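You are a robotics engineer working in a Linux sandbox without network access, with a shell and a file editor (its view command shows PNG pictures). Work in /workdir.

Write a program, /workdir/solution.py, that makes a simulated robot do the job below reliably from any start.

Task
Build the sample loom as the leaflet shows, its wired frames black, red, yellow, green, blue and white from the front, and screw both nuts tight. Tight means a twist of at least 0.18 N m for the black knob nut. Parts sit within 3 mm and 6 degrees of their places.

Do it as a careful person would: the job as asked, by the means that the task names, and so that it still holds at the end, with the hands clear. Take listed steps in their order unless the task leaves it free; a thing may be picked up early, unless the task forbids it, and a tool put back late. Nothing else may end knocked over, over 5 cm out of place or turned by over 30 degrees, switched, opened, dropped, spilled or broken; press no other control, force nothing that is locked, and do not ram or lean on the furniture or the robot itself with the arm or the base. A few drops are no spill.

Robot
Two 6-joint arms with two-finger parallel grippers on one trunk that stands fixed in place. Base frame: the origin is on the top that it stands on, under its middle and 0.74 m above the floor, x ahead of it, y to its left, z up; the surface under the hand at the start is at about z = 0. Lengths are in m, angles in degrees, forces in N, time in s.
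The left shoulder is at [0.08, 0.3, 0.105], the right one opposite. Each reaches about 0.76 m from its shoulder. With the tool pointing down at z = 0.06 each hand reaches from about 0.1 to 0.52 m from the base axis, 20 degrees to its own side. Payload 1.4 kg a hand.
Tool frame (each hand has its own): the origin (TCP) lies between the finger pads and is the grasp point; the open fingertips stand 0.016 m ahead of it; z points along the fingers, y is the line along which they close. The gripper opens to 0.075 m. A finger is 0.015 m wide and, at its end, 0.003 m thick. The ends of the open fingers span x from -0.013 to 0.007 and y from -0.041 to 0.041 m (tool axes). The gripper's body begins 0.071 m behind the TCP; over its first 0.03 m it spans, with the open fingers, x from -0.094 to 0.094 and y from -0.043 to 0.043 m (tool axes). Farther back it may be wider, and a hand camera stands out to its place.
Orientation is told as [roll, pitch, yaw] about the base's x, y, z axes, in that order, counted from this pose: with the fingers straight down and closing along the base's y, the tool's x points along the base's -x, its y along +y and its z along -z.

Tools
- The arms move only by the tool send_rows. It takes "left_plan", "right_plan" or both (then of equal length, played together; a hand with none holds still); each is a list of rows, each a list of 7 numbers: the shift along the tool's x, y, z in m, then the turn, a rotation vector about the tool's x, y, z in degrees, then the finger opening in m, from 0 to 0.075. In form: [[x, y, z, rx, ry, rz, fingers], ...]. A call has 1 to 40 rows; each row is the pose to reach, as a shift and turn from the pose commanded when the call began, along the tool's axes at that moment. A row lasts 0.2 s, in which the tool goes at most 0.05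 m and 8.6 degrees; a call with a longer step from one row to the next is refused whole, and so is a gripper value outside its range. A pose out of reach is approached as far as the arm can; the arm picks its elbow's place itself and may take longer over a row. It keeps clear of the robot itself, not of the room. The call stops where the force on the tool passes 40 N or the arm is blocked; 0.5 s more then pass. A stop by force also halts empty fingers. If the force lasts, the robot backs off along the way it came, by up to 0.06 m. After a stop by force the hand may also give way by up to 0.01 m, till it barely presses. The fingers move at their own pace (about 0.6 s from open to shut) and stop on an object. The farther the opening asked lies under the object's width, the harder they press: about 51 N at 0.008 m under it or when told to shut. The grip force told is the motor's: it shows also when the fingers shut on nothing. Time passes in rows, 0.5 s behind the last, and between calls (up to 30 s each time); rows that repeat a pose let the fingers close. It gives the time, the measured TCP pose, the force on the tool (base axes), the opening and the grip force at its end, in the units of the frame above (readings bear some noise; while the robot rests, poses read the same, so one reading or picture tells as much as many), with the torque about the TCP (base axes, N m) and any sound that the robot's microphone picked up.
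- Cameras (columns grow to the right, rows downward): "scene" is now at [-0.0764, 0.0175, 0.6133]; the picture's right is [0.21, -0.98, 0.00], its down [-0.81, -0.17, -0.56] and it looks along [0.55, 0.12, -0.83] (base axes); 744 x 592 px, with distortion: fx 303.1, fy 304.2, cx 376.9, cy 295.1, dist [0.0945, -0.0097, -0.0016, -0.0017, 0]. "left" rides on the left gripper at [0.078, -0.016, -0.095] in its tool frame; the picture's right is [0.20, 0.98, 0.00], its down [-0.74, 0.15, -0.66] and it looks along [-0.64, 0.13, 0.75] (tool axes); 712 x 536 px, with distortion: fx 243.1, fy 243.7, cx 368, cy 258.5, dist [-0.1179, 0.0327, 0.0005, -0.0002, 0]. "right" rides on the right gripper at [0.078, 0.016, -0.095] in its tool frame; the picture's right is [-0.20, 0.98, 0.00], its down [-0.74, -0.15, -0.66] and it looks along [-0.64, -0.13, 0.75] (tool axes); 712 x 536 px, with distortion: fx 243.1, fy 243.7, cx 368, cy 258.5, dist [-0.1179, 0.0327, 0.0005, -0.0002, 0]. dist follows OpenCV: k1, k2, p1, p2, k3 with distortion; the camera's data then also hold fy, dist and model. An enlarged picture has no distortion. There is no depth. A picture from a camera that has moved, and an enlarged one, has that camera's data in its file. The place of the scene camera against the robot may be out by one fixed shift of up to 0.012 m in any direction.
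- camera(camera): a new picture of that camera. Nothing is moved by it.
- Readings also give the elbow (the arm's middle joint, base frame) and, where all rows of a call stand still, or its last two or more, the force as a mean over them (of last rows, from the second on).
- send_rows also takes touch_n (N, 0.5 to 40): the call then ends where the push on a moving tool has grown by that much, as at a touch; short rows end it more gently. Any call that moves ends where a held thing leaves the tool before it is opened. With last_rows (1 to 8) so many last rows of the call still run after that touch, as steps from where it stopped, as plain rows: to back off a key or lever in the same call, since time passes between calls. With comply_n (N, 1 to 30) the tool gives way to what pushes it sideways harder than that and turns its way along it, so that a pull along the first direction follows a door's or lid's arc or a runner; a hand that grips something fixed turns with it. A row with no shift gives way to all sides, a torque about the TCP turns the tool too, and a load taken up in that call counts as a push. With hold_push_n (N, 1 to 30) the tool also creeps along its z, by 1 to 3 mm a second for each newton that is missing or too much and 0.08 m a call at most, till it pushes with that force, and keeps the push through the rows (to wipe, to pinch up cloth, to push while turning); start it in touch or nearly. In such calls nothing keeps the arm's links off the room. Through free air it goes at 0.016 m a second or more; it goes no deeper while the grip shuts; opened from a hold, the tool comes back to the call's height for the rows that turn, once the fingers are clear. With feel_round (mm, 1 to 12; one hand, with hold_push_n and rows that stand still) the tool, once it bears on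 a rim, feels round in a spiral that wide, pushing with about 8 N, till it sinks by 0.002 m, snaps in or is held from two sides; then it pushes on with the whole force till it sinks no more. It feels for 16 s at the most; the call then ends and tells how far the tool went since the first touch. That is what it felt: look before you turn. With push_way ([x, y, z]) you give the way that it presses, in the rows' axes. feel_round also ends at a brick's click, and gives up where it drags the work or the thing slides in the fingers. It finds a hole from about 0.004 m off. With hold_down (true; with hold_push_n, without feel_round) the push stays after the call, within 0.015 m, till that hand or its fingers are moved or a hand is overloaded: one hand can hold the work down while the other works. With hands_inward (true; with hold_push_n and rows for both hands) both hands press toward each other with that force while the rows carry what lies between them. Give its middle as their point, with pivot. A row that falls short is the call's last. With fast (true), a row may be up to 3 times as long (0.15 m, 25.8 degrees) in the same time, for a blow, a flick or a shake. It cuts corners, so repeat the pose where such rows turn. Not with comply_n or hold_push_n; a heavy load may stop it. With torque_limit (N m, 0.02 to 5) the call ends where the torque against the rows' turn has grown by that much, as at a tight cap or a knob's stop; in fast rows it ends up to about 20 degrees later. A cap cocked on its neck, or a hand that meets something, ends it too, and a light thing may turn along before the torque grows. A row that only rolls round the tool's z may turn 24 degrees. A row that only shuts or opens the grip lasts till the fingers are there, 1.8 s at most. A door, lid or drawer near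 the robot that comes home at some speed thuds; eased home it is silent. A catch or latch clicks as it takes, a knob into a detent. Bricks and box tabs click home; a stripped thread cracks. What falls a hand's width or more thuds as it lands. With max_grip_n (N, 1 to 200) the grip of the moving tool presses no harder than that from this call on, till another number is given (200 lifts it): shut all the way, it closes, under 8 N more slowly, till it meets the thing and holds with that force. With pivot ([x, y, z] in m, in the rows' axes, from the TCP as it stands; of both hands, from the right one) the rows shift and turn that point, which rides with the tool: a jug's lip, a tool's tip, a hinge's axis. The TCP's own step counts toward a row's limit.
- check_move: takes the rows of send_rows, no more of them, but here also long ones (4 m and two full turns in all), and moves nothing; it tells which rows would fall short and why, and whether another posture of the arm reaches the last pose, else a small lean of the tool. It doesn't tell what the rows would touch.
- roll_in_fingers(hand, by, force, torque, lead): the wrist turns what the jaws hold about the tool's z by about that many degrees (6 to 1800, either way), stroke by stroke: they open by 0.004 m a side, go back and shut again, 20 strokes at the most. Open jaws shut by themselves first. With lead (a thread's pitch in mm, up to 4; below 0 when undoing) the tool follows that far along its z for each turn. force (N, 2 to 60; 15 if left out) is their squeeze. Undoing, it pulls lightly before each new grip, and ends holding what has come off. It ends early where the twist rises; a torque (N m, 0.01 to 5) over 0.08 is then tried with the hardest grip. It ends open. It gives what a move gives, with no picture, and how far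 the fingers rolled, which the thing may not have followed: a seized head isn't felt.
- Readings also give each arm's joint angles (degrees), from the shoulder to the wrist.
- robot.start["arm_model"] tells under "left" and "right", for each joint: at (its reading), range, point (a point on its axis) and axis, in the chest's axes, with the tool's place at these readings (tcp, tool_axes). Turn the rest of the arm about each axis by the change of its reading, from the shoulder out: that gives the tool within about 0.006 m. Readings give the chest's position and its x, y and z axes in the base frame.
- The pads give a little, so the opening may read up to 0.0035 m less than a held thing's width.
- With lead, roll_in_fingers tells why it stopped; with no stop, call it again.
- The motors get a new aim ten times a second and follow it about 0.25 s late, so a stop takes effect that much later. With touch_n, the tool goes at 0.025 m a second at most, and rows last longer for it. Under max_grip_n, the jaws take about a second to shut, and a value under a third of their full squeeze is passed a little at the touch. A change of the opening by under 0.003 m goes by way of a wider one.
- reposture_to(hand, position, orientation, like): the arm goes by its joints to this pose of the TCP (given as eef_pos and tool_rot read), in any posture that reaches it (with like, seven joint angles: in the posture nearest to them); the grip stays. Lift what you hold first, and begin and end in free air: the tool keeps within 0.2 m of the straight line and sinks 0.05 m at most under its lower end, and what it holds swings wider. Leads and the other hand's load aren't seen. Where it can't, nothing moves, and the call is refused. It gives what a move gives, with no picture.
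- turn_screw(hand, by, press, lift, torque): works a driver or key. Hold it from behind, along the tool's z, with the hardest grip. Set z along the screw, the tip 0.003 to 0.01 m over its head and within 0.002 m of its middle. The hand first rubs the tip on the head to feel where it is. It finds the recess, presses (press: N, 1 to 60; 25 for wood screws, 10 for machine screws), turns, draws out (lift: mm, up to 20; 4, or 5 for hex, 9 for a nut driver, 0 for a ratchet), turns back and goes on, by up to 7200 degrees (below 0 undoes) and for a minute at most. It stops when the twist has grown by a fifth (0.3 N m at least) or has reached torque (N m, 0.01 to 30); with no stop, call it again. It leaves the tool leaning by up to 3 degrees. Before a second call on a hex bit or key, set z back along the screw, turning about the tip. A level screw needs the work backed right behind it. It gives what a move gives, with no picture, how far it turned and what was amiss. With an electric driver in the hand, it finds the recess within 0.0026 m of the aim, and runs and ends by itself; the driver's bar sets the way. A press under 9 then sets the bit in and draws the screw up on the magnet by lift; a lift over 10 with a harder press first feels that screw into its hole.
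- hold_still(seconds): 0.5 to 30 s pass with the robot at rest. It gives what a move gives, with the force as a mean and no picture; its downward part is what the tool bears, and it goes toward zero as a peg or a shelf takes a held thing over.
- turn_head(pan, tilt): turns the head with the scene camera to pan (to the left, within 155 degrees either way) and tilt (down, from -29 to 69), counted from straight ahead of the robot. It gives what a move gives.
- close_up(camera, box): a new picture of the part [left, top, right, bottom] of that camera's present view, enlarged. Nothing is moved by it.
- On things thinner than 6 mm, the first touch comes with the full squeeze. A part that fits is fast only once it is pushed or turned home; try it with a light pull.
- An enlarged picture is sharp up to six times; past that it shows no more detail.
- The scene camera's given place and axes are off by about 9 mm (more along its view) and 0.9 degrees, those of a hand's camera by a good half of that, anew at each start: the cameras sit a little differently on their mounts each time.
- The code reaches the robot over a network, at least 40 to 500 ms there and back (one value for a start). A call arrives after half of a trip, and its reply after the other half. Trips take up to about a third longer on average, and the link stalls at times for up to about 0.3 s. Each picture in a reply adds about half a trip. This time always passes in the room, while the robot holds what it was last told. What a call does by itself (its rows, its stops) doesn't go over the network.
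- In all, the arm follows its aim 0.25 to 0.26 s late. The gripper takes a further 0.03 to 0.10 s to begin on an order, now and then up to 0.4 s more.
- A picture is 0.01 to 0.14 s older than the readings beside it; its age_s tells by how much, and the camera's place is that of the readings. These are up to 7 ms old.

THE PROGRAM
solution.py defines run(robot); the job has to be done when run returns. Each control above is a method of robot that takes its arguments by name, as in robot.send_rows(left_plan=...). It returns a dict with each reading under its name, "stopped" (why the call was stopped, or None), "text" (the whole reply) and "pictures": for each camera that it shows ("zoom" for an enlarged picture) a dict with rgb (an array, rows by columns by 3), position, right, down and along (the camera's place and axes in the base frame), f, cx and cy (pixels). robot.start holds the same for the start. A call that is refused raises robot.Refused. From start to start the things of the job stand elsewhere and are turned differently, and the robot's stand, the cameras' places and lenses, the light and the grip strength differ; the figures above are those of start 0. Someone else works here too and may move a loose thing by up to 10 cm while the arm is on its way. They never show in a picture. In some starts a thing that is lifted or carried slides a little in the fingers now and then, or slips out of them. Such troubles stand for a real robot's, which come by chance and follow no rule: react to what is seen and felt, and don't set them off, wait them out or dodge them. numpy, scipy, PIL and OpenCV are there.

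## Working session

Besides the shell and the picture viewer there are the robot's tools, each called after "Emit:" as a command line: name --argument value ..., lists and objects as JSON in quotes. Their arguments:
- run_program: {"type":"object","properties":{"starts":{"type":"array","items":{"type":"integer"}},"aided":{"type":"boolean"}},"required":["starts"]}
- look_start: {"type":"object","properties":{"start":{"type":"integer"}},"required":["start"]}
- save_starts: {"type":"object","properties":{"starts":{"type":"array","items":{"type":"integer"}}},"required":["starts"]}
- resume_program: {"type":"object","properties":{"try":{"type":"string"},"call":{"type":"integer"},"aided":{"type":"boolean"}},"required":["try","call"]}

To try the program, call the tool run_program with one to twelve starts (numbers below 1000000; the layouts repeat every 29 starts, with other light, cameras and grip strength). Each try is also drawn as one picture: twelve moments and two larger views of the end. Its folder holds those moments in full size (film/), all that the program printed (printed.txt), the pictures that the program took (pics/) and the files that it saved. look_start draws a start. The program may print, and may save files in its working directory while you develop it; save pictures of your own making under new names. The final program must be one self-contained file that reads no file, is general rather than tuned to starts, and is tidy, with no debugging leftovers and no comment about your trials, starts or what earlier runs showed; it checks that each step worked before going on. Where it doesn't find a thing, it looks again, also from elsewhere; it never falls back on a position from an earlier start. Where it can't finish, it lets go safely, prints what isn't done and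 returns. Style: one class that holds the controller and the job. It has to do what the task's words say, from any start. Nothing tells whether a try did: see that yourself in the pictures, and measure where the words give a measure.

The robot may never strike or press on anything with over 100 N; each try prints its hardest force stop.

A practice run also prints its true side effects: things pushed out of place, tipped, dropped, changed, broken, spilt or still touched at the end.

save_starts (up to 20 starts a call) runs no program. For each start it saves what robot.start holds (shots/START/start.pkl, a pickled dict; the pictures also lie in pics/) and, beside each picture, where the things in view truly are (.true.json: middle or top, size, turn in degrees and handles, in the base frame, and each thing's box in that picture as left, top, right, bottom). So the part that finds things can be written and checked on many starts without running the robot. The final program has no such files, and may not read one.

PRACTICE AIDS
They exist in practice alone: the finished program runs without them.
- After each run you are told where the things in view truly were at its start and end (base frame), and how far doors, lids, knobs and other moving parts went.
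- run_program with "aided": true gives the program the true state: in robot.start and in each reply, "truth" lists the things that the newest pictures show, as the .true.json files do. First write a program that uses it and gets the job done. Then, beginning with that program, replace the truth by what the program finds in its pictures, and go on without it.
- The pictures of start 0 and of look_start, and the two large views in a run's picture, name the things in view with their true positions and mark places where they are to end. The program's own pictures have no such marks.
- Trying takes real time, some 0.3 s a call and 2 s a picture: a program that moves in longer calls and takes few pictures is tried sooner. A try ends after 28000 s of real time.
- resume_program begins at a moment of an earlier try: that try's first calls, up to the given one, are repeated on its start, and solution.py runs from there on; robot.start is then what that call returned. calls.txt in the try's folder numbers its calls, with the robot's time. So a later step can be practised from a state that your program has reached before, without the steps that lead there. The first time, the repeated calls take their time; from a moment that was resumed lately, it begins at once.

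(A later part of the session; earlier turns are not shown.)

```bash
cd /workdir; sed -n 960,1460p solution.py
```

```text
    return block


def distinct(poses, shape, wanted):
    """The first few poses that do not lay a shape in the same place."""
    kept, least = [], 0.06 * np.linalg.norm(shape.high - shape.low)
    for T in poses:
        if len(kept) < wanted and all(
                cKDTree(carry(other, shape.corners)).query(carry(T, shape.corners))[0].max() > least for other in kept):
            kept.append(T)
    return kept


def climb(scores, poses, inner, rng):
    """Lets the best of many poses climb by random steps, each about some point of the part. The best comes first."""
    for kept, count, stride in ((600, 40, 0.35), (200, 80, 0.2), (60, 200, 0.1)):
        poses = poses[np.argsort(-scores(poses, count))[:kept]]
        for _ in range(12):
            steps = rng.standard_normal((kept, 20, 6)) * rng.uniform(0.1, 1, (kept, 20, 1)) ** 2 * stride
            steps *= sizes(80, 85) * (rng.random((kept, 20, 6)) < 0.6) * (np.arange(20) > 0)[:, None]
            pivots = pose(rng.choice(inner, (kept, 20)))
            trials = poses[:, None] @ pivots @ nudge(steps.reshape(-1, 6)).reshape(kept, 20, 4, 4) @ inverse(pivots)
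            poses = trials[np.arange(kept), scores(trials, count).argmax(1)]
    return poses[np.argsort(-scores(poses, count))]


def ways_to_rest(name, shape):
    """For each side that a part can lie on, its poses on the table at all headings."""
    if name == 'nut':
        headings = {0: [0], 180: [0], 90: range(0, 360, 15)}
    else:
        headings = {0: range(0, 180, 4), 90: range(0, 360, 4) if name in ('side', *FRAMES) else []}
    return [[offset(yaw=yaw) @ lying(name, shape, lean)[0] for yaw in yaws] for lean, yaws in headings.items() if yaws]


def trace(shots, part, centre, fixtures, rng):
    """Searches pictures from several sides for a part that may lie any way round a place. Returns its pose or None."""
    shape, low = part.shape, np.r_[centre[:2] - VOXEL * BLOCK[0] / 2, -2 * VOXEL]
    block, inner = evidence_block(shots, shape, low, fixtures), filling(shape, 200, rng)

    def scores(poses, count=None):
        cells = np.rint((carry(poses, inner[:count]) - low) / VOXEL).astype(int)
        return block.take(np.ravel_multi_index(np.moveaxis(cells, -1, 0), BLOCK, mode='clip')).mean(-1)

    odds = np.maximum(block, 0).ravel().astype(float) ** 3 + 1e-9
    cells = np.transpose(np.unravel_index(rng.choice(len(odds), 40000, p=odds / odds.sum()), BLOCK))
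    poses = pose(low + cells * VOXEL, Rotation.random(len(cells), rng).as_matrix())
    poses = poses @ pose(-rng.choice(inner, len(cells)))
    guesses = distinct(climb(scores, poses, inner, rng), shape, 12)
    if part.name == 'nut':
        turns = [offset(roll=roll, yaw=yaw) for roll in range(0, 181, 20) for yaw in range(0, 360, 25)]
        guesses = distinct([pose(guesses[0][:3, 3]) @ turn for turn in turns], shape, 90)
    for shot, rests in itertools.product(shots[::2], ways_to_rest(part.name, shape)):
        guesses += [T for _, T in spot(shot, shape, rests, shot.scenery, centre * [1, 1, 0], NEARBY)[:2]]
    best, most = None, -np.inf
    for support, T in (fit_to_all(shots, shape, guess, rng) for guess in guesses):
        sunk = np.maximum(depth_inside(carry(T, inner), fixtures), -carry(T, inner)[:, 2]).clip(0, 3 * MM).mean()
        afloat = clearance(T[None], shape.balls, fixtures)[0] > 8 * MM
        score = support + 0.2 * scores(T) - 0.1 * (missed(part, T) + afloat)
        if support > 0.42 and sunk < 0.6 * MM and scores(T) > (-0.1 if part.name in WOODEN else 0.25) and score > most:
            best, most = T, score
    return best


def colour_clues(shots, shape, span):
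    """Places on the table, within a span of y, where the pictures show a part's colour; the clearest comes first."""
    grid = np.stack(np.meshgrid(np.arange(0.05, 0.65, 0.005), np.arange(*span, 0.005), 0.02), -1)[:, :, 0]
    strongest = np.max([evidence([shot], shape, grid) for shot in shots], axis=0)
    patches = cv2.GaussianBlur(strongest.clip(0.25) - 0.25, (0, 0), 3)
    peaks = (patches == cv2.dilate(patches, np.ones((31, 31)))) & (patches > 0.1)
    return list(grid[peaks][np.argsort(-patches[peaks])])


def missed(part, T):
    """How often a part could not be taken where it seemed to be."""
    return sum(np.linalg.norm(T[:3, 3] - place) < 0.02 for place in part.missed)


def fit_to_all(shots, shape, T, rng):
    """Lays a part's edges on one picture after the other. Returns the share that found an edge, and the pose."""
    body, cov = make_body('sought', T, shape), np.kron(np.diag([1, 0]), spread(5, 6))
    body.slots = np.arange(6)
    for _ in range(2):
        support = count = 0
        for shot in shots:
            shot.camera.slots = 6 + body.slots
            cov[6:], cov[:, 6:] = 0, 0
            cov[6:, 6:] = spread(1, 0.25)
            result = fit(shot, [body], shot.scenery + [body], cov, rng, 3)
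            if result is not None:
                support, count = support + result.support * result.count ** 0.5, count + result.count ** 0.5
                if result.score > 0.35:
                    body.T, cov = body.T @ nudge(result.step[:6]), result.cov
        if support < 0.3 * count:
            break
        cov[:6, :6] += spread(1.5, 1.5)
    return support / (count + 3), body.T


# ---------------------------------------------------------------- grips

def holds(name):
    """Where a part can be pinched: place, heading of the tool, width, height of the fingertips' lowest corner, cost."""
    if name == 'side':
        return [((x, 0, z), 0, 12, z - 12, abs(x) * 0.02 + (103 - z) * 0.01)
                for x in (-32, -16, 0, 16, 32) for z in (103, 85)]
    if name in FRAMES:
        return [((0, 0, 72), 90, 6, 64, 0), ((0, 0, 68), 90, 6, 55, 0), ((0, 0, 73), 0, 22, 65, 0.6)]
    if name == 'nut':
        return [((0, 0, 2), 0, 29, -4, 0)]
    width, reach, depths = {'bar': (16, 45, (5,)), 'rail': (40, 60, (3.5,)), 'cloth': (22.6, 30, (8, 5.5, 3.5)),
                            'warp': (28, 30, (9, 6, 3.5))}[name]
    return [((0, y, 1), 90, width, -depth, abs(y) * 0.03 + (depths[0] - depth) * 0.4)
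            for y in np.linspace(-reach, reach, 7) for depth in depths]


def symmetries(name):
    """Turns that leave a part as it is, as far as gripping and fitting it go, and what each costs."""
    rolls = range(-40, 41, 8) if name in ('cloth', 'warp') else (0,)
    turns = list(itertools.product(range(0, 360, 10 if name == 'nut' else 180), rolls))
    return np.array([offset(yaw=yaw, pitch=roll) for yaw, roll in turns]), 0.02 * np.abs(turns)[:, 1]


def upright(name, T):
    """The same pose of a part, told with its z axis as near to upward as its symmetry allows."""
    rolls = range(0, 360, {'bar': 90, 'rail': 180, 'cloth': 45, 'warp': 45}.get(name, 360))
    return max((T @ offset(pitch=roll) for roll in rolls), key=lambda turned: turned[2, 2])


def lying(name, shape, lean):
    """A part's poses on the table when it is rolled about its length by an angle, one for each of its symmetries."""
    poses = pose(R=rot('x' if name == 'side' else 'y', lean)) @ symmetries(name)[0]
    poses[:, 2, 3] = -carry(poses, shape.corners)[..., 2].min(1)
    return poses


def leans(name):
    """The rolls about its length at which a part may be left, and their costs. Left aslant, it tips onto its face."""
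    if name == 'rail':
        return (0, 0), (62, 3), (-62, 3)
    return (0, 0), (90, 3), (-90, 3), (180 if name == 'nut' else 152, 6)


def make_grip(shape, mount, tools, width, costs):
    """Those of the tool's poses, in a part's frame, in which nothing of the hand but its pads meets the part."""
    fingers, housing = hand_balls(mount, (width + 2) * MM)
    clear = ((clearance(tools, fingers, [(shape, pose())], False) > 0)
             & (clearance(tools, housing, [(shape, pose())], False) > 4 * MM))
    return SimpleNamespace(tools=tools[clear], width=width * MM, costs=costs[clear])


def fitting_grips(name, shape, mount):
    """The grips, from above, by which a part can be fitted."""
    grips = []
    for place, yaw, width, lowest, cost in holds(name):
        tilts = np.arange(-35, 61, 5)
        tools = tool_pose(np.zeros(3), yaw, tilts)
        tips = carry(tools, np.array([(-3.9, 0, 16), (6.1, 0, 16)]) * MM)
        pads = carry(tools, np.array([(0, 0, 9)]) * MM)
        tools[:, :2, 3] = np.array(place[:2]) * MM - pads[:, 0, :2]
        tools[:, 2, 3] = lowest * MM - tips[..., 2].min(1)
        costs = cost + 0.015 * np.abs(tilts - 10) + 0.08 * np.maximum(0, tilts - 45)
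        grips.append(make_grip(shape, mount, tools, width, costs))
    return [grip for grip in grips if len(grip.tools)]


def pinches(name):
    """Where a part that lies any way can be pinched: places, the ways along which the fingers close, and the width."""
    X, Y, Z = np.eye(3)
    if name == 'side':
        rim = [(16, 8), (48, 8), (80, 8), (112, 8), (117, 32), (96, 56), (50, 74), (32, 107), (16, 107)]
        return [([(s * x, 0, z) for x, z in rim for s in BOTH], [Y], 12),
                ([(s * 104.65, 0, z) for z in (57, 60) for s in BOTH], [X], 38.7)]
    if name in FRAMES:
        rim = [(12, 5), (38, 5), (73, 10), (73, 31), (73, 52), (36, 57), (3, 74)]
        return [([(0, s * y, z) for y, z in rim for s in BOTH], [X], 6), ([(0, 0, 72), (0, 0, 76)], [Y], 22),
                ([(0, y, 31) for y in (-59, -32, 32, 59)], [Z], 62)]
    if name == 'nut':
        return [([(0, 0, 2)], rot('z', np.arange(0, 180, 10))[..., 0], 29)]
    along = np.outer(np.linspace(-1, 1, 7), Y)
    if name == 'rail':
        return [(90 * along, [X], 40), (np.vstack([90 * along + s * 13 * X for s in BOTH]), [Z], 12)]
    if name == 'bar':
        return [(54 * along, [X, Z], 16)]
    return [(42 * along[::2], rot('y', np.arange(0, 180, 20))[..., 0], holds(name)[0][2])]


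def rescue_grips(name, shape, mount):
    """The grips, from all sides and at several depths, by which a part can be taken up to be set down better."""
    grips = []
    for places, ways, width in pinches(name):
        squares = np.array([facing(np.zeros(3), s * way) for way in ways for s in BOTH])
        turns = squares[:, None] @ pose(R=rot('z', np.arange(0, 360, 8))) @ offset(roll=90)
        reaches = np.array([6, 9, 12, 14.5] if name == 'nut' or width > 20 else [8, 12])
        pads = np.array([offset(-1, 0, -reach) for reach in reaches])
        tools = pose(np.array(places) * MM)[:, None, None] @ turns.reshape(-1, 1, 4, 4) @ pads
        lever = np.linalg.norm(places - (shape.low + shape.high) / 2 / MM, axis=1)
        costs = np.zeros(tools.shape[:3]) + 0.01 * lever[:, None, None] + 0.05 * reaches
        grips.append(make_grip(shape, mount, tools.reshape(-1, 4, 4), width, costs.ravel()))
    return grips


def withdrawn(tools, distance):
    """Tool poses moved up, but square to the fingers' closing line, so that these pass a part on both sides.

    The steeper that line is, the more the tool goes back along the fingers instead.
    """
    closing, back = tools[..., :3, 1], -tools[..., :3, 2]
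    way = unit([0, 0, 1] - closing * closing[..., 2:] + back * 3 * np.maximum(0, np.abs(closing[..., 2:]) - 0.7))
    return pose(way * np.asarray(distance)[..., None] / np.maximum(way[..., 2:], 0.5)) @ tools


def height_to_clear(tools, shape, T):
    """How far the tool has to rise for its fingertips to be well above a part."""
    tips = carry(tools, np.array([(0, 0, 0.016)]))[..., 0, 2]
    return np.clip(carry(T, shape.corners)[:, 2].max() + 0.022 - tips, 0.025, 0.09)


def slides_off(tools, shape, T, balls):
    """Whether the open hand, as the balls fill it, can be taken up from a part without meeting it."""
    rises = height_to_clear(tools, shape, T)
    gaps = [clearance(withdrawn(tools, share * rises), balls, [(shape, T)], False) for share in (0.25, 0.6, 1)]
    return np.min(gaps, axis=0) > 0


# ---------------------------------------------------------------- paths

JOINT_LEVERS = np.array([0.4, 0.45, 0.35, 0.25, 0.22, 0.13]) * DEG


def joint_distance(a, b):
    """Roughly how far the hand travels between two postures."""
    return np.linalg.norm((a - b) * JOINT_LEVERS, axis=-1)


def joint_line(a, b, step):
    return np.linspace(a, b, int(joint_distance(a, b) / step) + 2)[1:]


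def short_path(start, goal, vias, passable, detour, rng):
    """The shortest free way to the goal over one or two of the postures given; or None."""
    lengths = (joint_distance(start, vias)[:, None] + joint_distance(vias[:, None], vias) + joint_distance(vias, goal)
               + rng.uniform(0.02, 0.12, (len(vias), len(vias))) * (1 - np.eye(len(vias))))
    leaves, arrives, tries = {}, {}, 0
    for i, j in zip(*np.unravel_index(np.argsort(lengths, axis=None), lengths.shape)):
        if i not in leaves:
            leaves[i] = passable(start, vias[i])
        if leaves[i] and j not in arrives:
            arrives[j] = passable(vias[j], goal)
        if leaves[i] and arrives[j]:
            if i == j or passable(vias[i], vias[j]):
                return [vias[i], goal] if i == j else [vias[i], vias[j], goal]
            tries += 1
        if tries > 60 or lengths[i, j] > joint_distance(start, goal) + detour:
            break
    return None


def winding_path(start, goal, vias, passable):
    """Grows ways from both ends toward the postures given until two of them meet, and cuts their corners; or None."""
    def nearest(ways, posture):
        return ways[joint_distance(np.array([way[-1] for way in ways]), posture).argmin()]

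    outward, inward = [[start]], [[goal]]
    for via, (ways, others) in itertools.product(vias, ((outward, inward), (inward, outward))):
        way = nearest(ways, via)
        step = joint_line(way[-1], via, 0.08)[0]
        if passable(way[-1], step):
            ways.append(way + [step])
            other = nearest(others, step)
            if passable(step, other[-1]):
                rest, path = (ways[-1] + other[::-1])[::1 if ways is outward else -1], []
                while len(rest) > 1:
                    rest = rest[next((k for k in range(len(rest) - 1, 1, -1) if passable(rest[0], rest[k])), 1):]
                    path.append(rest[0])
                return path
    return None


def plan_path(hand, start, goal, room, rng):
    """Postures to pass on the way to the goal, as far from things as can be had; None if there is no way."""
    at_start, at_goal = room(np.array([start, goal])) - 1.5 * MM
    lifted = np.array([joint_angles(hand, raised(forward(hand, np.array([start, goal])), height))
                       for height in (0, 0.03, 0.06, 0.1, 0.15, 0.2)]).clip(JOINT_LOW + 3, JOINT_HIGH - 3)

    def passable(a, b):
        line = joint_line(a, b, max(0.012, margin))
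        needed = np.minimum(at_start + 0.2 * joint_distance(line, start), at_goal + 0.2 * joint_distance(line, goal))
        return (room(line) >= np.minimum(needed, margin)).all()

    def vias(count, scatter):
        first, last = np.moveaxis(rng.choice(lifted, count), 1, 0)
        middles = first + (last - first) * rng.uniform(-0.3, 1.3, (count, 1)).clip(0, 1)
        middles += rng.standard_normal((count, 6)) * rng.uniform(2, scatter, (count, 1))
        found = np.vstack([*lifted[1:], middles])
        found = found[(leeway(found) > 1) & (forward(hand, found)[:, 0, 3] < 0.66)]
        return found[room(found) >= np.minimum(margin, max(at_start, at_goal) + 0.005)]

    for margin in (0.03, 0.02, 0.014, 0.01, 0.007, 0.005):
        if passable(start, goal):
            return [goal]
        path = short_path(start, goal, vias(240, 20), passable, 0.012 / margin, rng)
        if path is None and margin < 0.015:
            path = winding_path(start, goal, vias(600, 45), passable)
        if path:
            return path
    return None


def rows_between(start, poses, shift=0.046, turn=8.0):
    """The poses with as many more between them as keep each step within a row's limits."""
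    rows = []
    for T in poses:
        step = gap(start, T)
        count = int(max(np.linalg.norm(step[:3]) / shift, np.linalg.norm(step[3:]) / DEG / turn)) + 1
        rows.extend(between(start, T, np.arange(1, count + 1) / count))
        start = T
    return np.array(rows)


def best_correction(lever, error):
    """The joint step that best removes a scaled error, given that each joint that moves stops a little off."""
    best, least = np.zeros(6), error @ error
    for chosen in itertools.product((0.0, 1.0), repeat=6):
        used = lever * chosen
        step = np.linalg.solve(used.T @ used + 0.3 * np.eye(6), used.T @ error)
        cost = ((error - used @ step) ** 2).sum() + ((used * STOP_SCATTER) ** 2).sum() + 0.3 * step @ step
        if cost < least and np.abs(step[np.array(chosen) > 0]).min(initial=1) > 0.05:
            best, least = step, cost
    return best


# ---------------------------------------------------------------- the controller and the job

PARKED = np.array([112, 20, 55, 82, 0, 0])
ARM_ERRORS = np.array([[1.0, 1.0, 1.0, 2.0, 2.5, 3.5], [0, 0.4, 0.5, 1.5, 1.5, 0.5], [0.06] * 6])
BACKLASH = np.array([-0.12, 0, 0, 0, -0.05, -0.05])
ARM_RESIDUAL = spread(1.2, 0.3)
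SLIDES = np.array([1, 0, 1, 0, 1, 0])                       # the ways in which a part can slide between the pads
WIDE_SLIP = spread([6, 0.3, 6], [0.5, 10, 0.5])
SIDE_PLAY = spread([0.35, 0.35, 0.1], [0.5, 0.06, 0.12])    # of a side frame in its groove

KIT = ('base', 'leaflet', 'full rack', 'side', 'side', 'warp', 'cloth', 'rail', 'bar', 'bar', 'nut', 'nut', 'stand')
HEIGHT_DOUBT = {'side': 3.0, 'leaflet': 3.0}
USUAL_TURNS = {'base': 15, 'full rack': 9, 'stand': 9, 'leaflet': 9, 'side': 12, 'nut': 0}
LEAST_SCORE = {'cloth': 0.4, 'stand': 0.42, 'bar': 0.55, 'rail': 0.55, 'nut': 0.55}
SURROUNDINGS = np.array([(x, y, 0) for x in BOTH for y in BOTH]) * 0.19
SLANTS = np.array([(rot('z', yaw) @ rot('y', slant))[:, 2]
                   for slant in (0, 20, 40) for yaw in range(0, 360 if slant else 1, 45)])

# The leaflet's steps: each part with its seat on the base, whose x axis points from the front to the back.
STEPS = ([('side', offset(y=side * GROOVE, z=16)) for side in (-1, 1)]
         + [('warp', offset(80, z=51)), ('cloth', offset(-80, z=51))]
         + [('bar', offset(111, z=68)), ('bar', offset(-111, z=68))]
         + [(name, offset(x, z=46)) for name, x in reversed(list(zip(FRAMES, SLOTS)))]
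         + [('rail', offset(z=137))]
         + [('nut', offset(y=side * STUD, z=151)) for side in (-1, 1)])
ENTRY = {'warp': 45, 'cloth': 45, 'bar': 20, 'rail': 24, 'nut': 12, **dict.fromkeys(FRAMES, 85)}
RUB = ((2.5, 0, 0), (-2.5, 0, 0), (0, 2, 0), (0, -2, 0), (0, 0, 1.5), (0, 0, -1.5))
HELD_UP, SEATED = 5.5 * MM, 2.8 * MM
ATTEMPTS, TRIES_PER_GRIP = 16, 5
STROKE, PITCH = 100, 1.25 * MM
FULL_GRIP, LIGHT_GRIP = 200, 11                             # newtons
TIGHT = 0.36                                                # newton metres as read, which includes the arm's friction


class Setback(Exception):
    """A step did not work out as planned; its weight tells how many attempts that counts for."""

    def __init__(self, message, weight=1):
        super().__init__(message)
        self.weight = weight


class LoomBuilder:
    """Keeps one estimate of the arms, the cameras and the things on the table, and builds the loom with it."""

    def __init__(self, robot):
        self.robot, self.rng, self.kit = robot, np.random.default_rng(0), make_kit()
        self.cov, self.tracked, self.lenses = np.zeros((0, 0)), [], {}
        self.things = [make_body('mast', pose(), self.kit['mast'])]
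        self.things += [make_body('foot', pose(place), self.kit['foot']) for place in FOOT.values()]
        self.lost = [self.add_thing(name) for name in KIT]
        self.base, self.marks, self.job = self.lost[0], self.lost[:1], None
        self.head = self.add_camera('scene', None, spread(9, 0.9))
        self.arms = [self.add_arm(hand) for hand in SIDE]
        self.sense(robot.start)
        self.calibrate_mounts()

    # ------------------------------------------------------------ the estimate

    def track(self, body, cov):
        """Takes a body into the estimate, or forgets what was known of it."""
        if not len(body.slots):
            body.slots = len(self.cov) + np.arange(len(cov))
            self.cov = np.pad(self.cov, (0, len(cov)))
            self.tracked.append(body)
        self.cov[body.slots], self.cov[:, body.slots] = 0, 0
        self.cov[np.ix_(body.slots, body.slots)] = cov
        return body

    def loosen(self, body, cov):
        self.cov[np.ix_(body.slots[-6:], body.slots[-6:])] += cov

    def fade(self, body, kept, cov):
        """Forgets a share of what was known of a body's pose."""
        slots = body.slots[-6:]
        self.cov[slots] *= np.reshape(kept, (-1, 1))
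        self.cov[:, slots] *= kept
        self.loosen(body, cov)

    def accept(self, result):
        self.cov = (result.cov + result.cov.T) / 2
        for body in self.tracked:
            body.T = body.T @ nudge(body.lever @ result.step[body.slots])
        for arm in self.arms:
            fitted = arm.tool.T
            arm.errors = arm.errors + result.step[arm.tool.slots[:-6]].reshape(3, 6)
            self.pose_arm(arm)
            arm.residual = gap(forward(arm.hand, arm.joints), fitted)
            arm.tool.T = fitted

    def motion(self, body, T):
        """How a frame at T that rides on the body moves, in its own axes, with each figure of the estimate."""
        lever = np.zeros((6, len(self.cov)))
        for link in lineage(body):
            if len(link.slots):
                lever[:, link.slots] += adjoint(inverse(T) @ place_of(link)) @ link.lever
        return lever

    def put(self, body, T, cov, parent=None):
        body.T, body.parent, body.lever = T if parent is None else inverse(place_of(parent)) @ T, parent, np.eye(6)
        self.track(body, cov)

    def put_as_seen(self, body, T, camera):
        """Sets a thing on the table where a camera shows it, and as wrong as that camera is."""
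        self.put(body, T, np.zeros((6, 6)))
        sight = carry(inverse(T), place_of(camera)[None, :3, 3])[0]
        lever = np.diag([1.0, 1, 0, 0, 0, 1])
        lever[:2, 2] = -sight[:2] / sight[2]
        lever = lever @ self.motion(camera, T)
        self.cov[body.slots] = lever @ self.cov
        self.cov[:, body.slots] = self.cov @ lever.T
        self.loosen(body, spread([4, 4, HEIGHT_DOUBT.get(body.name, 0.2)], [0.15, 0.15, 2.5]))

    def add_camera(self, name, parent, cov):
        picture = self.robot.start['pictures'][name]
        T = camera_pose(picture) if parent is None else inverse(parent.T) @ camera_pose(picture)
        camera = self.track(make_body(name, T, parent=parent), cov)
        self.lenses[name] = make_shot(picture, camera)
        return camera

    def add_arm(self, hand):
        """An arm's errors are, for each joint, an offset, a sag under its weight and a backlash."""
        T = read_pose(self.robot.start, hand)
        variances = np.r_[ARM_ERRORS.ravel() ** 2, np.diag(ARM_RESIDUAL)]
        tool = self.track(make_body(hand, T, self.kit['palm']), np.diag(variances))
        return SimpleNamespace(
            hand=hand, tool=tool, camera=self.add_camera(hand, tool, spread([4.5, 4.5, 5.5], 0.4)),
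            fingers=[make_body('finger', pose(), self.kit[hand, side], tool) for side in BOTH],
            limbs=[make_body('limb', pose(), self.kit['limb']) for _ in range(2)],
            aim=T, read=joint_angles(hand, T), way=np.zeros(6), play=np.zeros(6), droop=np.zeros(6),
            errors=np.array([np.zeros(6), np.zeros(6), BACKLASH]), residual=np.zeros(6),
            opening=OPEN, width=OPEN, load=None, least=0.0, parked=False, synced=False, shunned=[])

    def pose_arm(self, arm):
        causes = np.array([np.ones(6), weight_on_joints(arm.hand, arm.read), arm.way])
        arm.joints = arm.read + (arm.errors * causes).sum(0)
        points, _, T = arm_chain(arm.hand, arm.joints)
        arm.tool.T = T @ nudge(arm.residual)
        slope = jacobian(arm.hand, arm.joints) * DEG
        arm.tool.lever = np.hstack([slope * cause for cause in causes] + [np.eye(6)])
        for finger, side in zip(arm.fingers, BOTH):
            finger.T = pose((0, side * arm.width / 2, 0))
        for limb, a, b in zip(arm.limbs, points[1:], points[2:]):
            limb.T = facing(a, b)

    def sense(self, reply):
        """Follows the arms by their readings; what the arms' errors do not explain fades as they move."""
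        self.reply = reply
        for arm in self.arms:
            read = joint_angles(arm.hand, read_pose(reply, arm.hand))
            moved, arm.read, arm.width = read - arm.read, read, reply[arm.hand + '_grip_width']
            arm.way = np.clip(arm.way + moved / 0.14, -1, 1)
            kept = np.exp(-np.linalg.norm(moved) / 20)
            arm.residual = arm.residual * kept
            self.fade(arm.tool, kept, (1 - kept ** 2) * ARM_RESIDUAL)
            self.pose_arm(arm)

    def call(self, control, **arguments):
        try:
            self.sense(getattr(self.robot, control)(**arguments))
        except self.robot.Refused as refusal:
            raise Setback(f'{control} was refused: {refusal}') from None
        return self.reply

    # ------------------------------------------------------------ moving

    def postures(self, arm, tools):
        return joint_angles(arm.hand, tools @ inverse(nudge(arm.residual)))
```

```bash
cd /workdir; sed -n 1460,1960p solution.py
```

```text
    def fixtures(self, *ignored):
        return placed(body for body in self.things if not among(body, ignored))

    def obstacles(self, arm, *ignored):
        others = [body for other in self.arms if other is not arm for body in (other.tool, *other.limbs)]
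        return self.fixtures(arm.load, *ignored) + placed(others)

    def room(self, arm, joints, balls, obstacles):
        """How far the hand, as the balls fill it, and the forearm stay from things in each posture."""
        points, _, tools = arm_chain(arm.hand, joints)
        forearms = facing(points[:, 2], points[:, 3])
        return np.min([clearance(tools, balls, obstacles), clearance(forearms, FOREARM_BALLS, obstacles) + 0.005,
                       upper_arm_gap(arm.hand, joints, balls[::3]) - 0.012], axis=0)

    def send(self, arm, poses, **options):
        """Plays poses as rows. Returns False if the arm was stopped or could not get there."""
        rows = rows_between(arm.aim, poses)
        while len(rows):
            turned = np.cumsum(np.linalg.norm(gap(np.concatenate([[arm.aim], rows[:-1]]), rows)[:, 3:], axis=1))
            part, rows = np.split(rows, [min(40, np.searchsorted(turned, 170 * DEG))])
            steps = gap(arm.aim, part)
            plan = np.c_[steps[:, :3], steps[:, 3:] / DEG, np.full(len(part), arm.opening)]
            reply = self.call('send_rows', **{arm.hand + '_plan': plan.tolist()}, **options)
            arm.aim, arm.parked = part[-1], False
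            short = any('out of reach' in key for key in reply)
            if short:
                arm.shunned.append(arm.joints)
            if short or reply['stopped']:
                arm.aim = read_pose(reply, arm.hand)
                for each in self.arms:
                    self.sync(each)
                return False
        return True

    def sync(self, arm):
        """Makes the pose that the robot holds as commanded, which rows are counted from, equal to the aim."""
        turn = Rotation.from_matrix(arm.aim[:3, :3] @ DOWN).as_euler('xyz', degrees=True)
        try:
            reply = self.call('reposture_to', hand=arm.hand, position=arm.aim[:3, 3].tolist(),
                              orientation=turn.tolist(), like=list(self.reply[arm.hand + '_joint angles']))
            arm.synced = not reply['stopped']
        except Setback:
            arm.synced = False

    def follow(self, arm, path, free=True):
        """Leads the arm through postures. Each joint is told as much more as its friction will hold it back."""
        start, last, aim = arm.read, arm.joints.copy(), joint_angles(arm.hand, arm.aim)
        behind, way, aims = aim - start - arm.droop, np.zeros(6), []
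        for joints in path:
            going, weight = np.abs(joints - last) > 0.04, weight_on_joints(arm.hand, joints)
            way = np.where(going, np.sign(joints - last), way)
            read = joints - (arm.errors * [np.ones(6), weight, way]).sum(0)
            play = JOINT_PLAY + PLAY_PER_LOAD * np.abs(weight) + arm.play
            lead = np.maximum(play, np.minimum(way * behind, play + 0.3) * (np.abs(read - start) < 0.5) * free)
            if not aims and len(path) > 1:
                aims.append(np.where(going & (way * behind < 0.7 * play), start + arm.droop + 0.7 * way * play, aim))
            aim, last = np.where(going, read + arm.droop + way * lead, aim), np.where(going, joints, last)
            aims.append(aim)
        arrived = self.send(arm, forward(arm.hand, np.clip(aims, JOINT_LOW - [2, 2, 8, 2, 2, 2], JOINT_HIGH + 2)))
        if arrived and free and arm.synced:
            telling = (way * arm.way > 0.9) & (np.abs(arm.read - start) > 0.12)
            surplus = (aim - arm.read - arm.droop - way * play) * telling
            arm.play = np.clip(arm.play + 0.12 * way * surplus, -0.5 * JOINT_PLAY, 0.8 * JOINT_PLAY)
            arm.droop = np.clip(arm.droop + 0.12 * surplus, -0.5, 0.5)
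        self.check_grip(arm)
        return arrived

    def check_grip(self, arm):
        if arm.load is not None and arm.width < arm.least:
            raise Setback('it slipped out of the fingers')

    def glide(self, arm, tools, pace=5.0, free=True):
        """Moves the true tool along straight lines, by so many millimetres a row; if not free, it may touch things."""
        path = self.postures(arm, rows_between(arm.tool.T, tools, pace * MM, 0.45 * pace))
        if leeway(path).min() < min(-4, leeway(arm.joints) - 1):
            arm.shunned.append(arm.joints)
            raise Setback('the way is out of reach')
        if not self.follow(arm, path, free) and free:
            raise Setback('the hand was stopped')

    def settle(self, arm, goal, focus, tolerance):
        """Brings a frame that rides on the tool to a goal, as far as the readings tell."""
        for _ in range(7):
            error = gap(arm.tool.T @ focus, goal) / tolerance
            lever = adjoint(inverse(focus)) @ jacobian(arm.hand, arm.joints) * DEG / tolerance[:, None]
            step = best_correction(lever, error)
            if np.abs(error).max() < 1 or not step.any():
                return
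            if np.abs(error).max() > 8:
                self.glide(arm, [goal @ inverse(focus)], 10)
            elif not self.follow(arm, [arm.joints + step]):
                raise Setback('the hand was stopped')

    def travel(self, arm, goal):
        """Takes the arm, and what it holds, round everything else to a posture."""
        balls, obstacles = np.vstack(hand_balls(arm.camera.T, max(arm.opening, arm.width))), self.obstacles(arm)
        if arm.load is not None:
            balls = np.vstack([balls, carry_balls(arm.load.T, arm.load.shape.balls)])
        corners = plan_path(arm.hand, arm.joints, goal, lambda q: self.room(arm, q, balls, obstacles), self.rng)
        if corners is None:
            arm.shunned.append(goal)
            raise Setback('no free way for the arm')
        path, last = [], arm.joints
        for corner in corners:
            line = joint_line(last, corner, 0.03)
            path += [(last + line[0]) / 2, *line[:-1], (corner + [last, *line][-2]) / 2, corner]
            last = corner
        if not self.follow(arm, path):
            raise Setback('the arm was stopped on its way')
        self.sync(arm)
        self.check_grip(arm)

    def park(self, arm):
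        if not arm.parked:
            self.travel(arm, PARKED * [SIDE[arm.hand], 1, 1, 1, 1, 1])
            arm.parked = True

    def take_up(self, arm):
        """Clears the table for one arm."""
        for other in self.arms:
            if other is not arm:
                self.park(other)

    def set_fingers(self, arm, opening, **options):
        arm.opening = float(np.clip(opening, 0, OPEN))
        self.send(arm, [arm.aim], **options)

    # ------------------------------------------------------------ looking

    def scenery(self):
        return self.things + [body for arm in self.arms for body in (arm.tool, *arm.fingers, *arm.limbs)]

    def photograph(self, camera, points, border=12):
        """An enlarged picture that takes in the points, as far as they are in view."""
        lens = self.lenses[camera.name]
        spots = np.clip(pixels(lens, points), 0, lens.size)
        low, high = spots.min(0) - border, spots.max(0) + border
        size = lens.size * np.clip(((high - low) / lens.size).max(), 0.17, 1)
        low = np.clip((low + high - size) / 2, 0, lens.size - size)
        reply = self.robot.close_up(camera=camera.name, box=np.r_[low, low + size].astype(int).tolist())
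        if camera.parent is not None:
            self.loosen(camera.parent, spread(0.25, 0.06))
        self.loosen(camera, spread(0.04, 0.012))
        return make_shot(reply['pictures']['zoom'], camera)

    def see(self, shot, targets, enough=0.3, doubt=None):
        """Improves the estimate by a picture of the targets. Returns whether they were seen.

        Where they fit badly, they are tried again with that much more doubt about the first one's pose.
        """
        best, slots = None, np.ix_(targets[0].slots, targets[0].slots)
        for extra in [0] + [doubt] * (doubt is not None):
            cov = self.cov.copy()
            cov[slots] += extra
            result = fit(shot, targets, self.scenery(), cov, self.rng)
            if result and result.count >= (25 if targets[0].name == 'nut' else 50) and result.score > enough:
                best, enough = result, result.score + 0.05
                if result.score > 0.5:
                    break
        if best:
            self.accept(best)
        return best is not None

    def find(self, body, views, any_turn=False):
        """Searches pictures, each with its centre and half size on the table, for a thing that rests there."""
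        turn = 90 if any_turn and body.name != 'nut' else USUAL_TURNS.get(body.name, 90)
        rests = [offset(z=body.shape.rest / MM, yaw=yaw) for yaw in np.arange(-turn, turn + 1, 3)]
        others = [b for b in self.scenery() if not among(body, lineage(b))]
        found = [(score, T, shot) for shot, *area in views for score, T in spot(shot, body.shape, rests, others, *area)]
        taken = placed(b for b in self.things if among(b, others) and b.name not in ('stand', 'foot'))
        found = [(score - 0.2 * missed(body, T), T, shot)
                 for score, T, shot in found if clearance(T[None], body.shape.balls, taken, False)[0] > -2.5 * MM]
        found.sort(key=lambda entry: -entry[0])
        if body is self.base and len(self.marks) > 1:
            found.insert(0, (0.0, body.T, min(views, key=lambda view: np.linalg.norm(view[1] - body.T[:3, 3]))[0]))
        before, best = (body.T, body.parent, self.cov.copy()), None
        for score, T, shot in found[:4]:
            if best is not None and score < 0.8 * found[0][0]:
                break
            self.put_as_seen(body, T, shot.camera)
            result = fit(shot, [body], self.scenery() + [body], self.cov, self.rng, 2)
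            if result is not None and result.count >= 20:
                result.score -= 0.06 * missed(body, T)
                if body.name in ('cloth', 'warp'):
                    result.score -= 2 * max(0, colour_misfit(shot, body, others, self.rng) - 0.12)
                if result.score > (best[1].score if best else LEAST_SCORE.get(body.name, 0.45)):
                    best = T, result
        if best is None:
            body.T, body.parent, self.cov = before
            return False
        body.T = best[0]
        self.accept(best[1])
        return True

    def calibrate_mounts(self):
        """Finds how each camera sits on its hand by the open fingers in the first pictures."""
        for arm in self.arms:
            self.see(self.lenses[arm.hand], arm.fingers)

    def overview(self):
        """Enlarged pictures of the whole table from the head, with both arms out of the way."""
        for arm in self.arms:
            self.park(arm)
        centres, half = [np.array([0.36, y, 0]) for y in (-0.26, 0.17, 0.6)], np.array([0.33, 0.23])
        corners = np.array([(x, y, 0) for x in BOTH for y in BOTH]) * np.r_[half + [0, 0.04], 0]
        return [(self.photograph(self.head, centre + corners, 0), centre, half) for centre in centres]

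    def look_from(self, arm, centre, earlier=()):
        """Takes a picture of a place with a hand's camera, from another side than the earlier ones; or None."""
        self.take_up(arm)
        way = centre[:2] - FOOT[arm.hand][:2]
        yaw, back, z, tilt = np.array(list(itertools.product(
            range(-90, 91, 30), (0, 0.06, 0.12, 0.18, 0.24), (0.19, 0.23), (-15, 0, 10, 20, 30)))).T
        bearing = np.arctan2(way[1], way[0]) / DEG + yaw
        places = centre * [1, 1, 0] - rot('z', bearing)[..., 0] * back[:, None] + np.outer(z, [0, 0, 1])
        tools = tool_pose(places, bearing, tilt)
        joints, cameras = self.postures(arm, tools), tools @ arm.camera.T
        sight = unit(centre - cameras[:, :3, 3])
        aimed = (sight * (cameras @ offset(roll=14))[:, :3, 2]).sum(1)
        cost = sight[:, 2] - 3 * aimed + np.linalg.norm(centre - cameras[:, :3, 3], axis=1) + np.abs(yaw) / 1000
        for shot in earlier:
            cost += 0.8 * np.exp(7 * (sight @ unit(centre - place_of(shot.camera)[:3, 3]) - 1))
        balls = np.vstack(hand_balls(arm.camera.T, OPEN))
        cost[(leeway(joints) < 4) | (self.room(arm, joints, balls, self.obstacles(arm)) < 0.02)] = np.inf
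        if np.isinf(cost.min()):
            return None
        if arm.load is None:
            arm.opening = OPEN
        self.travel(arm, joints[cost.argmin()])
        return self.photograph(arm.camera, centre + SURROUNDINGS, 0)

    def freeze(self, shot):
        """Fixes a picture's camera and scenery as they stand now, so that it stays true when the arms move on."""
        landmarks = [body for body in self.things if among(body, self.marks) or body.name in ('rack', 'stand')]
        if landmarks:
            self.see(shot, landmarks)
        shot.camera = make_body(shot.camera.name, place_of(shot.camera))
        shot.scenery = [make_body(body.name, place_of(body), body.shape) for body in self.scenery()]
        shot.table = np.c_[(0, 0.7), self.span(0.1, 0.4)]
        return shot

    def look_round(self, part, centre):
        """Pictures of the place where a part is sought, from the head and, from several sides, from the hands."""
        for arm in self.arms:
            self.park(arm)
        shots = [self.freeze(self.photograph(self.head, centre + SURROUNDINGS, 0))]
        near, far = self.arms[::1 if centre[1] > 0 else -1]
        for arm in [far] * int(abs(centre[1]) < 0.25) + [near] * 4:
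            if len(shots) < 5 and (shot := self.look_from(arm, centre, shots)):
                others = [body for body in self.lost if body.name != part.name]
                self.search(others, [(shot, centre * [1, 1, 0], NEARBY)])
                shots.append(self.freeze(shot))
        return shots

    def add_thing(self, name):
        body = self.track(make_body(name, pose(), self.kit[name]), np.zeros((6, 6)))
        body.seat, body.seated, body.fallen, body.missed = None, False, False, []
        return body

    def take_in(self, body):
        self.lost = [other for other in self.lost if other is not body]
        self.things.append(body)

    def span(self, left, right):
        """The range of y that the kit takes up on the table, with a margin on each side."""
        kit = [body for body in self.things if body.name not in ('mast', 'foot') and not body.fallen]
        places = [place_of(body)[1, 3] for body in kit] or [foot[1] for foot in FOOT.values()]
        return min(places) - right, max(places) + left

    def search(self, bodies, views, any_turn=False):
        """Looks for lost things, and takes in those that show; of a doubtful one it only notes the place."""
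        for body in bodies:
            if self.find(body, views, any_turn) and not body.fallen and not missed(body, body.T):
                self.take_in(body)
                if body.name == 'full rack':
                    self.name_frames(body, min(views, key=lambda view: np.linalg.norm(view[1] - body.T[:3, 3]))[0])

    def name_frames(self, rack, shot):
        rack.name, rack.shape = 'rack', self.kit['rack']
        places = [rack.T @ offset(x=x, z=6) for x in RACK_SLOTS]
        for name, T in zip(name_colours(np.array([top_colour(shot, T) for T in places])), places):
            self.things.append(self.add_thing(name))
            self.put(self.things[-1], T, spread([0.4, 1.5, 0.3], [0.3, 1.2, 0.3]), rack)

    def track_down(self, part, centre):
        """Looks from all sides for a part that may lie any way round a place."""
        centre = np.r_[centre[:2], 0.04]
        T = trace(self.look_round(part, centre), part, centre, self.fixtures(), self.rng)
        if T is not None:
            self.put(part, upright(part.name, T), spread(2.5, 2.5))
            self.take_in(part)
            part.fallen = True

    def survey_views(self, first):
        """Pictures of the table, each with its centre and half size: from the head, then from the hands."""
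        yield self.overview()
        tall = [body for body in self.things if body.name in ('side', 'base', 'rack')]
        hidden = [place_of(body)[:3, 3] + [0.06, 0.08, 0] for body in tall]
        grid = [np.array([x, y, 0]) for y in np.linspace(*self.span(0, 0.2), 5)[::-1] for x in (0.22, 0.45)]
        for centre in first + hidden + grid:
            shot = self.look_from(self.arms[int(centre[1] < 0)], centre)
            if shot is not None:
                yield [(shot, centre * [1, 1, 0], NEARBY)]

    def hunt(self, wanted):
        """Looks for lost things until none of the wanted names is lost.

        A part that fell is sought where it fell. Others most likely stand on the table, but one that does not
        show there is sought where it was last, and wherever its colour shows.
        """
        def missing():
            return [body for body in self.lost if body.name in wanted]

        def visit(part, centre):
            if among(part, self.lost) and all(np.linalg.norm((centre - place)[:2]) > 0.08 for place in visited):
                visited.append(centre)
                self.track_down(part, centre)

        visited = []
        for part in missing():
            if part.fallen:
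                visit(part, part.T[:3, 3])
        if not missing():
            return
        for views in self.survey_views([body.T[:3, 3] for body in missing() if body.T[:3, 3].any()]):
            self.search(list(self.lost), views)
            self.search(missing(), views, True)
            parts = [body for body in missing() if body.name in dict(STEPS)]
            shots = [self.freeze(shot) for shot, *_ in views] if parts else []
            for part in parts:
                for centre in [part.T[:3, 3]] + colour_clues(shots, part.shape, self.span(0.06, 0.4))[:2]:
                    if centre.any():
                        visit(part, centre)
            if not missing():
                return
        raise Setback('not found: ' + ', '.join(body.name for body in missing()), 5)

    def survey(self):
        """Finds the kit, then shows the base to each hand, which tells how that arm's readings are off."""
        self.hunt(('base', 'full rack', 'side'))
        for arm in reversed(self.arms):
            earlier = []
            while shot := self.look_from(arm, self.base.T[:3, 3], earlier):
                if self.see(shot, [self.base], 0.42):
                    break
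                earlier.append(self.freeze(shot))
                if len(earlier) == 3:
                    self.lose(self.base)
                    raise Setback('the base is not where it was')

    def look_again(self):
        """Looks over the table for things that were hidden so far."""
        if self.lost:
            self.search(list(self.lost), self.overview())

    def first_move(self):
        """Lifts both hands clear of what may stand under them, before anything is known."""
        for arm in self.arms:
            swing, T = rot('z', arm.joints[0]), arm.tool.T
            high = pose(T[:3, 3] + swing @ [-0.015, 0, 0.085], swing @ rot('y', -20) @ swing.T @ T[:3, :3])
            self.follow(arm, self.postures(arm, rows_between(T, [raised(T, 0.015), high], 0.016)), False)

    def inspect(self, arm, part, enough, doubt):
        """Takes a close look at a part. Returns whether it is about where it was thought to be."""
        around = carry(place_of(part), part.shape.balls[:, :3])
        return self.see(self.photograph(arm.camera, self.in_view(arm.camera, around), 25), [part], enough, doubt)

    def in_view(self, camera, points):
        shown = in_picture(self.lenses[camera.name], pixels(self.lenses[camera.name], points))
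        return points[shown] if shown.any() else points

    def look_at(self, arm, part, doubt=None):
        """Measures a part against the loom with a hand's camera and the head's. Returns whether each of them showed."""
        own = carry(place_of(part), part.shape.balls[:, :3])
        near = np.vstack([carry(place_of(body), body.shape.balls[:, :3]) for body in self.marks])
        near = near[np.linalg.norm(near[:, None] - own[::3], axis=2).min(1) < 0.06]
        loom_seen = part_seen = False
        for camera in (arm.camera, self.head):
            shot = self.photograph(camera, self.in_view(camera, np.vstack([own, near])))
            loom_seen |= self.see(shot, self.marks, 0.4, spread([6, 6, 0], [0, 0, 2]))
            part_seen |= self.see(shot, [part], 0.32, None if part_seen else doubt)
        return loom_seen, part_seen

    def watch(self, job):
        """Finds how the held part stands to the loom."""
        self.expect_slip(job, 0.3)
        loom_seen, part_seen = self.look_at(job.arm, job.part)
        if not loom_seen:
            self.lose(self.base)
            raise Setback('the base is not where it was')
        return part_seen or self.inspect(job.arm, job.part, 0.35, WIDE_SLIP)

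    # ------------------------------------------------------------ planning

    def posture_costs(self, arm, stations, opening, obstacles):
        """What each of many ways to stand costs; a way is a tool pose in each of the stations."""
        joints = self.postures(arm, np.array(stations))
        spare = leeway(joints).min(0)
        costs = np.where(spare > 0, 0.12 * np.maximum(0, 20 - spare) + 0.3 * np.maximum(0, 7 - spare), np.inf)
        costs += 0.1 * np.maximum(0, 42 + BEND - joints[..., 2].min(0))
        for shunned in arm.shunned:
            costs += 1.5 * np.exp(-(joint_distance(joints, shunned).min(0) / 0.04) ** 2)
        fingers, housing = hand_balls(arm.camera.T, opening)
        own_foot = [(self.kit['foot'], pose(FOOT[arm.hand]))]
        for tools, postures in zip(stations, joints):
            kept = np.flatnonzero(costs < np.inf)
            if not len(kept):
                break
            tools, postures, balls = tools[kept], postures[kept], np.vstack([fingers, housing])
            wide = self.room(arm, postures, housing, obstacles)
            close = np.minimum(clearance(tools, fingers, obstacles, False), clearance(tools, fingers, []) + 0.004)
            own = np.minimum(clearance(tools, np.vstack([fingers[::4], housing]), own_foot, False),
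                             upper_arm_gap(arm.hand, postures, housing))
            trunk = np.linalg.norm(carry(tools, balls[:, :3]) - TRUNK, axis=-1).min(1)
            lacking = np.maximum(0, [14, 5, 4, 45, 88] - np.c_[wide, wide, close, own, trunk] / MM)
            costs[kept] += np.where((wide > MM) & (close > -0.5 * MM), lacking @ [0.08, 0.4, 0.2, 0.04, 0.07], np.inf)
        return costs

    def way_out(self, part):
        """The shift that lifts a part clear of everything; one that has fallen may have to go slantwise."""
        T, others = place_of(part), self.fixtures(part)
        ways, lengths = SLANTS if part.fallen else SLANTS[:1], np.arange(0.01, 0.18, 0.01)
        shifts = ways[:, None] * lengths[:, None]
        inner = carry(T, filling(part.shape, 300, self.rng))
        snags = depth_inside(inner + shifts[:, :, None], others).mean(2).cumsum(1)
        gaps = clearance(pose(shifts.reshape(-1, 3)) @ T, part.shape.balls, others, False).reshape(snags.shape)
        costs = snags / MM + 0.5 * (1 - ways[:, 2:]) + lengths + 9 * (gaps < 5 * MM) + 99 * (shifts[..., 2] < 0.025)
        return pose(shifts.reshape(-1, 3)[costs.argmin()])

    def taking_costs(self, arm, part, grips, width, lift):
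        """What it costs to bring the open hand down to each grip of a part, and to lift it."""
        T = place_of(part)
        tools = T @ grips
        rises = height_to_clear(tools, part.shape, T)
        stations = [tools, withdrawn(tools, rises / 2), withdrawn(tools, rises), lift @ tools]
        costs = self.posture_costs(arm, stations, width + 0.009, self.fixtures(part))
        kept, balls = np.flatnonzero(costs < np.inf), np.vstack(hand_balls(arm.camera.T, width + 0.009))
        costs[kept[~slides_off(tools[kept], part.shape, T, balls)]] = np.inf
        return costs + 0.2 * arm.parked

    def plan(self, part, seat):
        """The best arm and grip to take a part from where it lies through the stations to its seat; or None."""
        turns, turn_costs = symmetries(part.name)
        lift, goal, best = self.way_out(part), self.base.T @ seat, None
        for arm in self.arms:
            for grip in fitting_grips(part.name, part.shape, arm.camera.T):
                held = (turns[:, None] @ grip.tools).reshape(-1, 4, 4)
                taking = self.taking_costs(arm, part, held, grip.width, lift)
                taking = taking.reshape(len(turns), -1) + turn_costs[:, None]
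                if np.isinf(taking.min()):
                    continue
                ways = [goal @ station @ held for station in self.stations(part.name, seat)]
                ways.append(withdrawn(ways[-1], height_to_clear(ways[-1], part.shape, goal) - 0.01))
                giving = self.posture_costs(arm, ways, grip.width + 0.004, self.fixtures(part))
                giving = (giving + self.blindness(arm, part, held)).reshape(len(turns), -1) + turn_costs[:, None]
                costs = grip.costs + taking.min(0) + giving.min(0)
                k = costs.argmin()
                if costs[k] < (best.cost if best else np.inf):
                    first, second = turns[taking[:, k].argmin()], turns[giving[:, k].argmin()]
                    best = SimpleNamespace(
                        arm=arm, part=part, seat=seat, lift=lift, cost=costs[k], width=grip.width, tries=0,
                        grip=first @ grip.tools[k], hold=second @ grip.tools[k], turn=first @ inverse(second))
        return best

    def free_spots(self, part, T):
        """Random shifts and turns that take a part from a pose at the origin to a free spot of the table or base."""
        (right, left), balls = self.span(0.04, 0.21), carry_balls(T, part.shape.balls[::5])
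        x, y, yaw = self.rng.uniform((0.1, right, 0), (0.55, left, 360), (3000, 3)).T
        spots = pose(np.c_[x, y, 0 * x], rot('z', yaw))
        spots = spots[(np.abs(carry(spots, balls[:, :3])[..., 1] - (left + right) / 2) < (left - right) / 2).all(1)]
        spots = spots[clearance(spots, balls, self.fixtures(part), False) > 0.022]
        if part.name != 'side' or T[2, 2] < 0.9:
            return spots
        on_base = self.base.T @ [offset(y=y, z=16, yaw=yaw + turn)
                                 for y in range(-30, 31, 10) for yaw in (-8, 0, 8) for turn in (0, 180)]
        return np.vstack([spots, on_base[clearance(on_base, balls, self.fixtures(part, self.base), False) > 0.04]])

    def parking(self, part, options):
        """The best of some options (arm, grips, width, costs) to leave a part on a free spot, upright if it can be."""
        best = None
        for lean, lean_cost in leans(part.name):
            if best and best.cost < lean_cost + 2:
                break
            poses = lying(part.name, part.shape, lean)
            spots = self.free_spots(part, poses[0])
            for arm, grips, width, costs in options:
                tools, balls = poses[:, None] @ grips, np.vstack(hand_balls(arm.camera.T, width + 0.009))
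                level = np.abs(tools[..., 2, 1]) < (0.5 if lean % 90 else 0.3)
                usable = level & (tools[..., 2, 2] < -0.25) & (costs < np.inf)
                for row, turned, T in zip(usable, tools, poses):
                    row[row] = slides_off(turned[row], part.shape, T, balls)
                if not usable.any() or not len(spots):
                    continue
                (turn, k), places = self.rng.choice(np.argwhere(usable), 4000).T, self.rng.choice(spots, 4000)
                tools = places @ tools[turn, k]
                stations = [withdrawn(tools, rise) for rise in (0, 0.04, 0.07)]
                totals = self.posture_costs(arm, stations, width + 0.012, self.fixtures(part))
                ways_home = np.linalg.norm((places - self.base.T)[:, :2, 3], axis=1)
                totals += costs[k] + lean_cost + 4 * (self.rng.permutation(ways_home) if lean else ways_home)
                i = totals.argmin()
```

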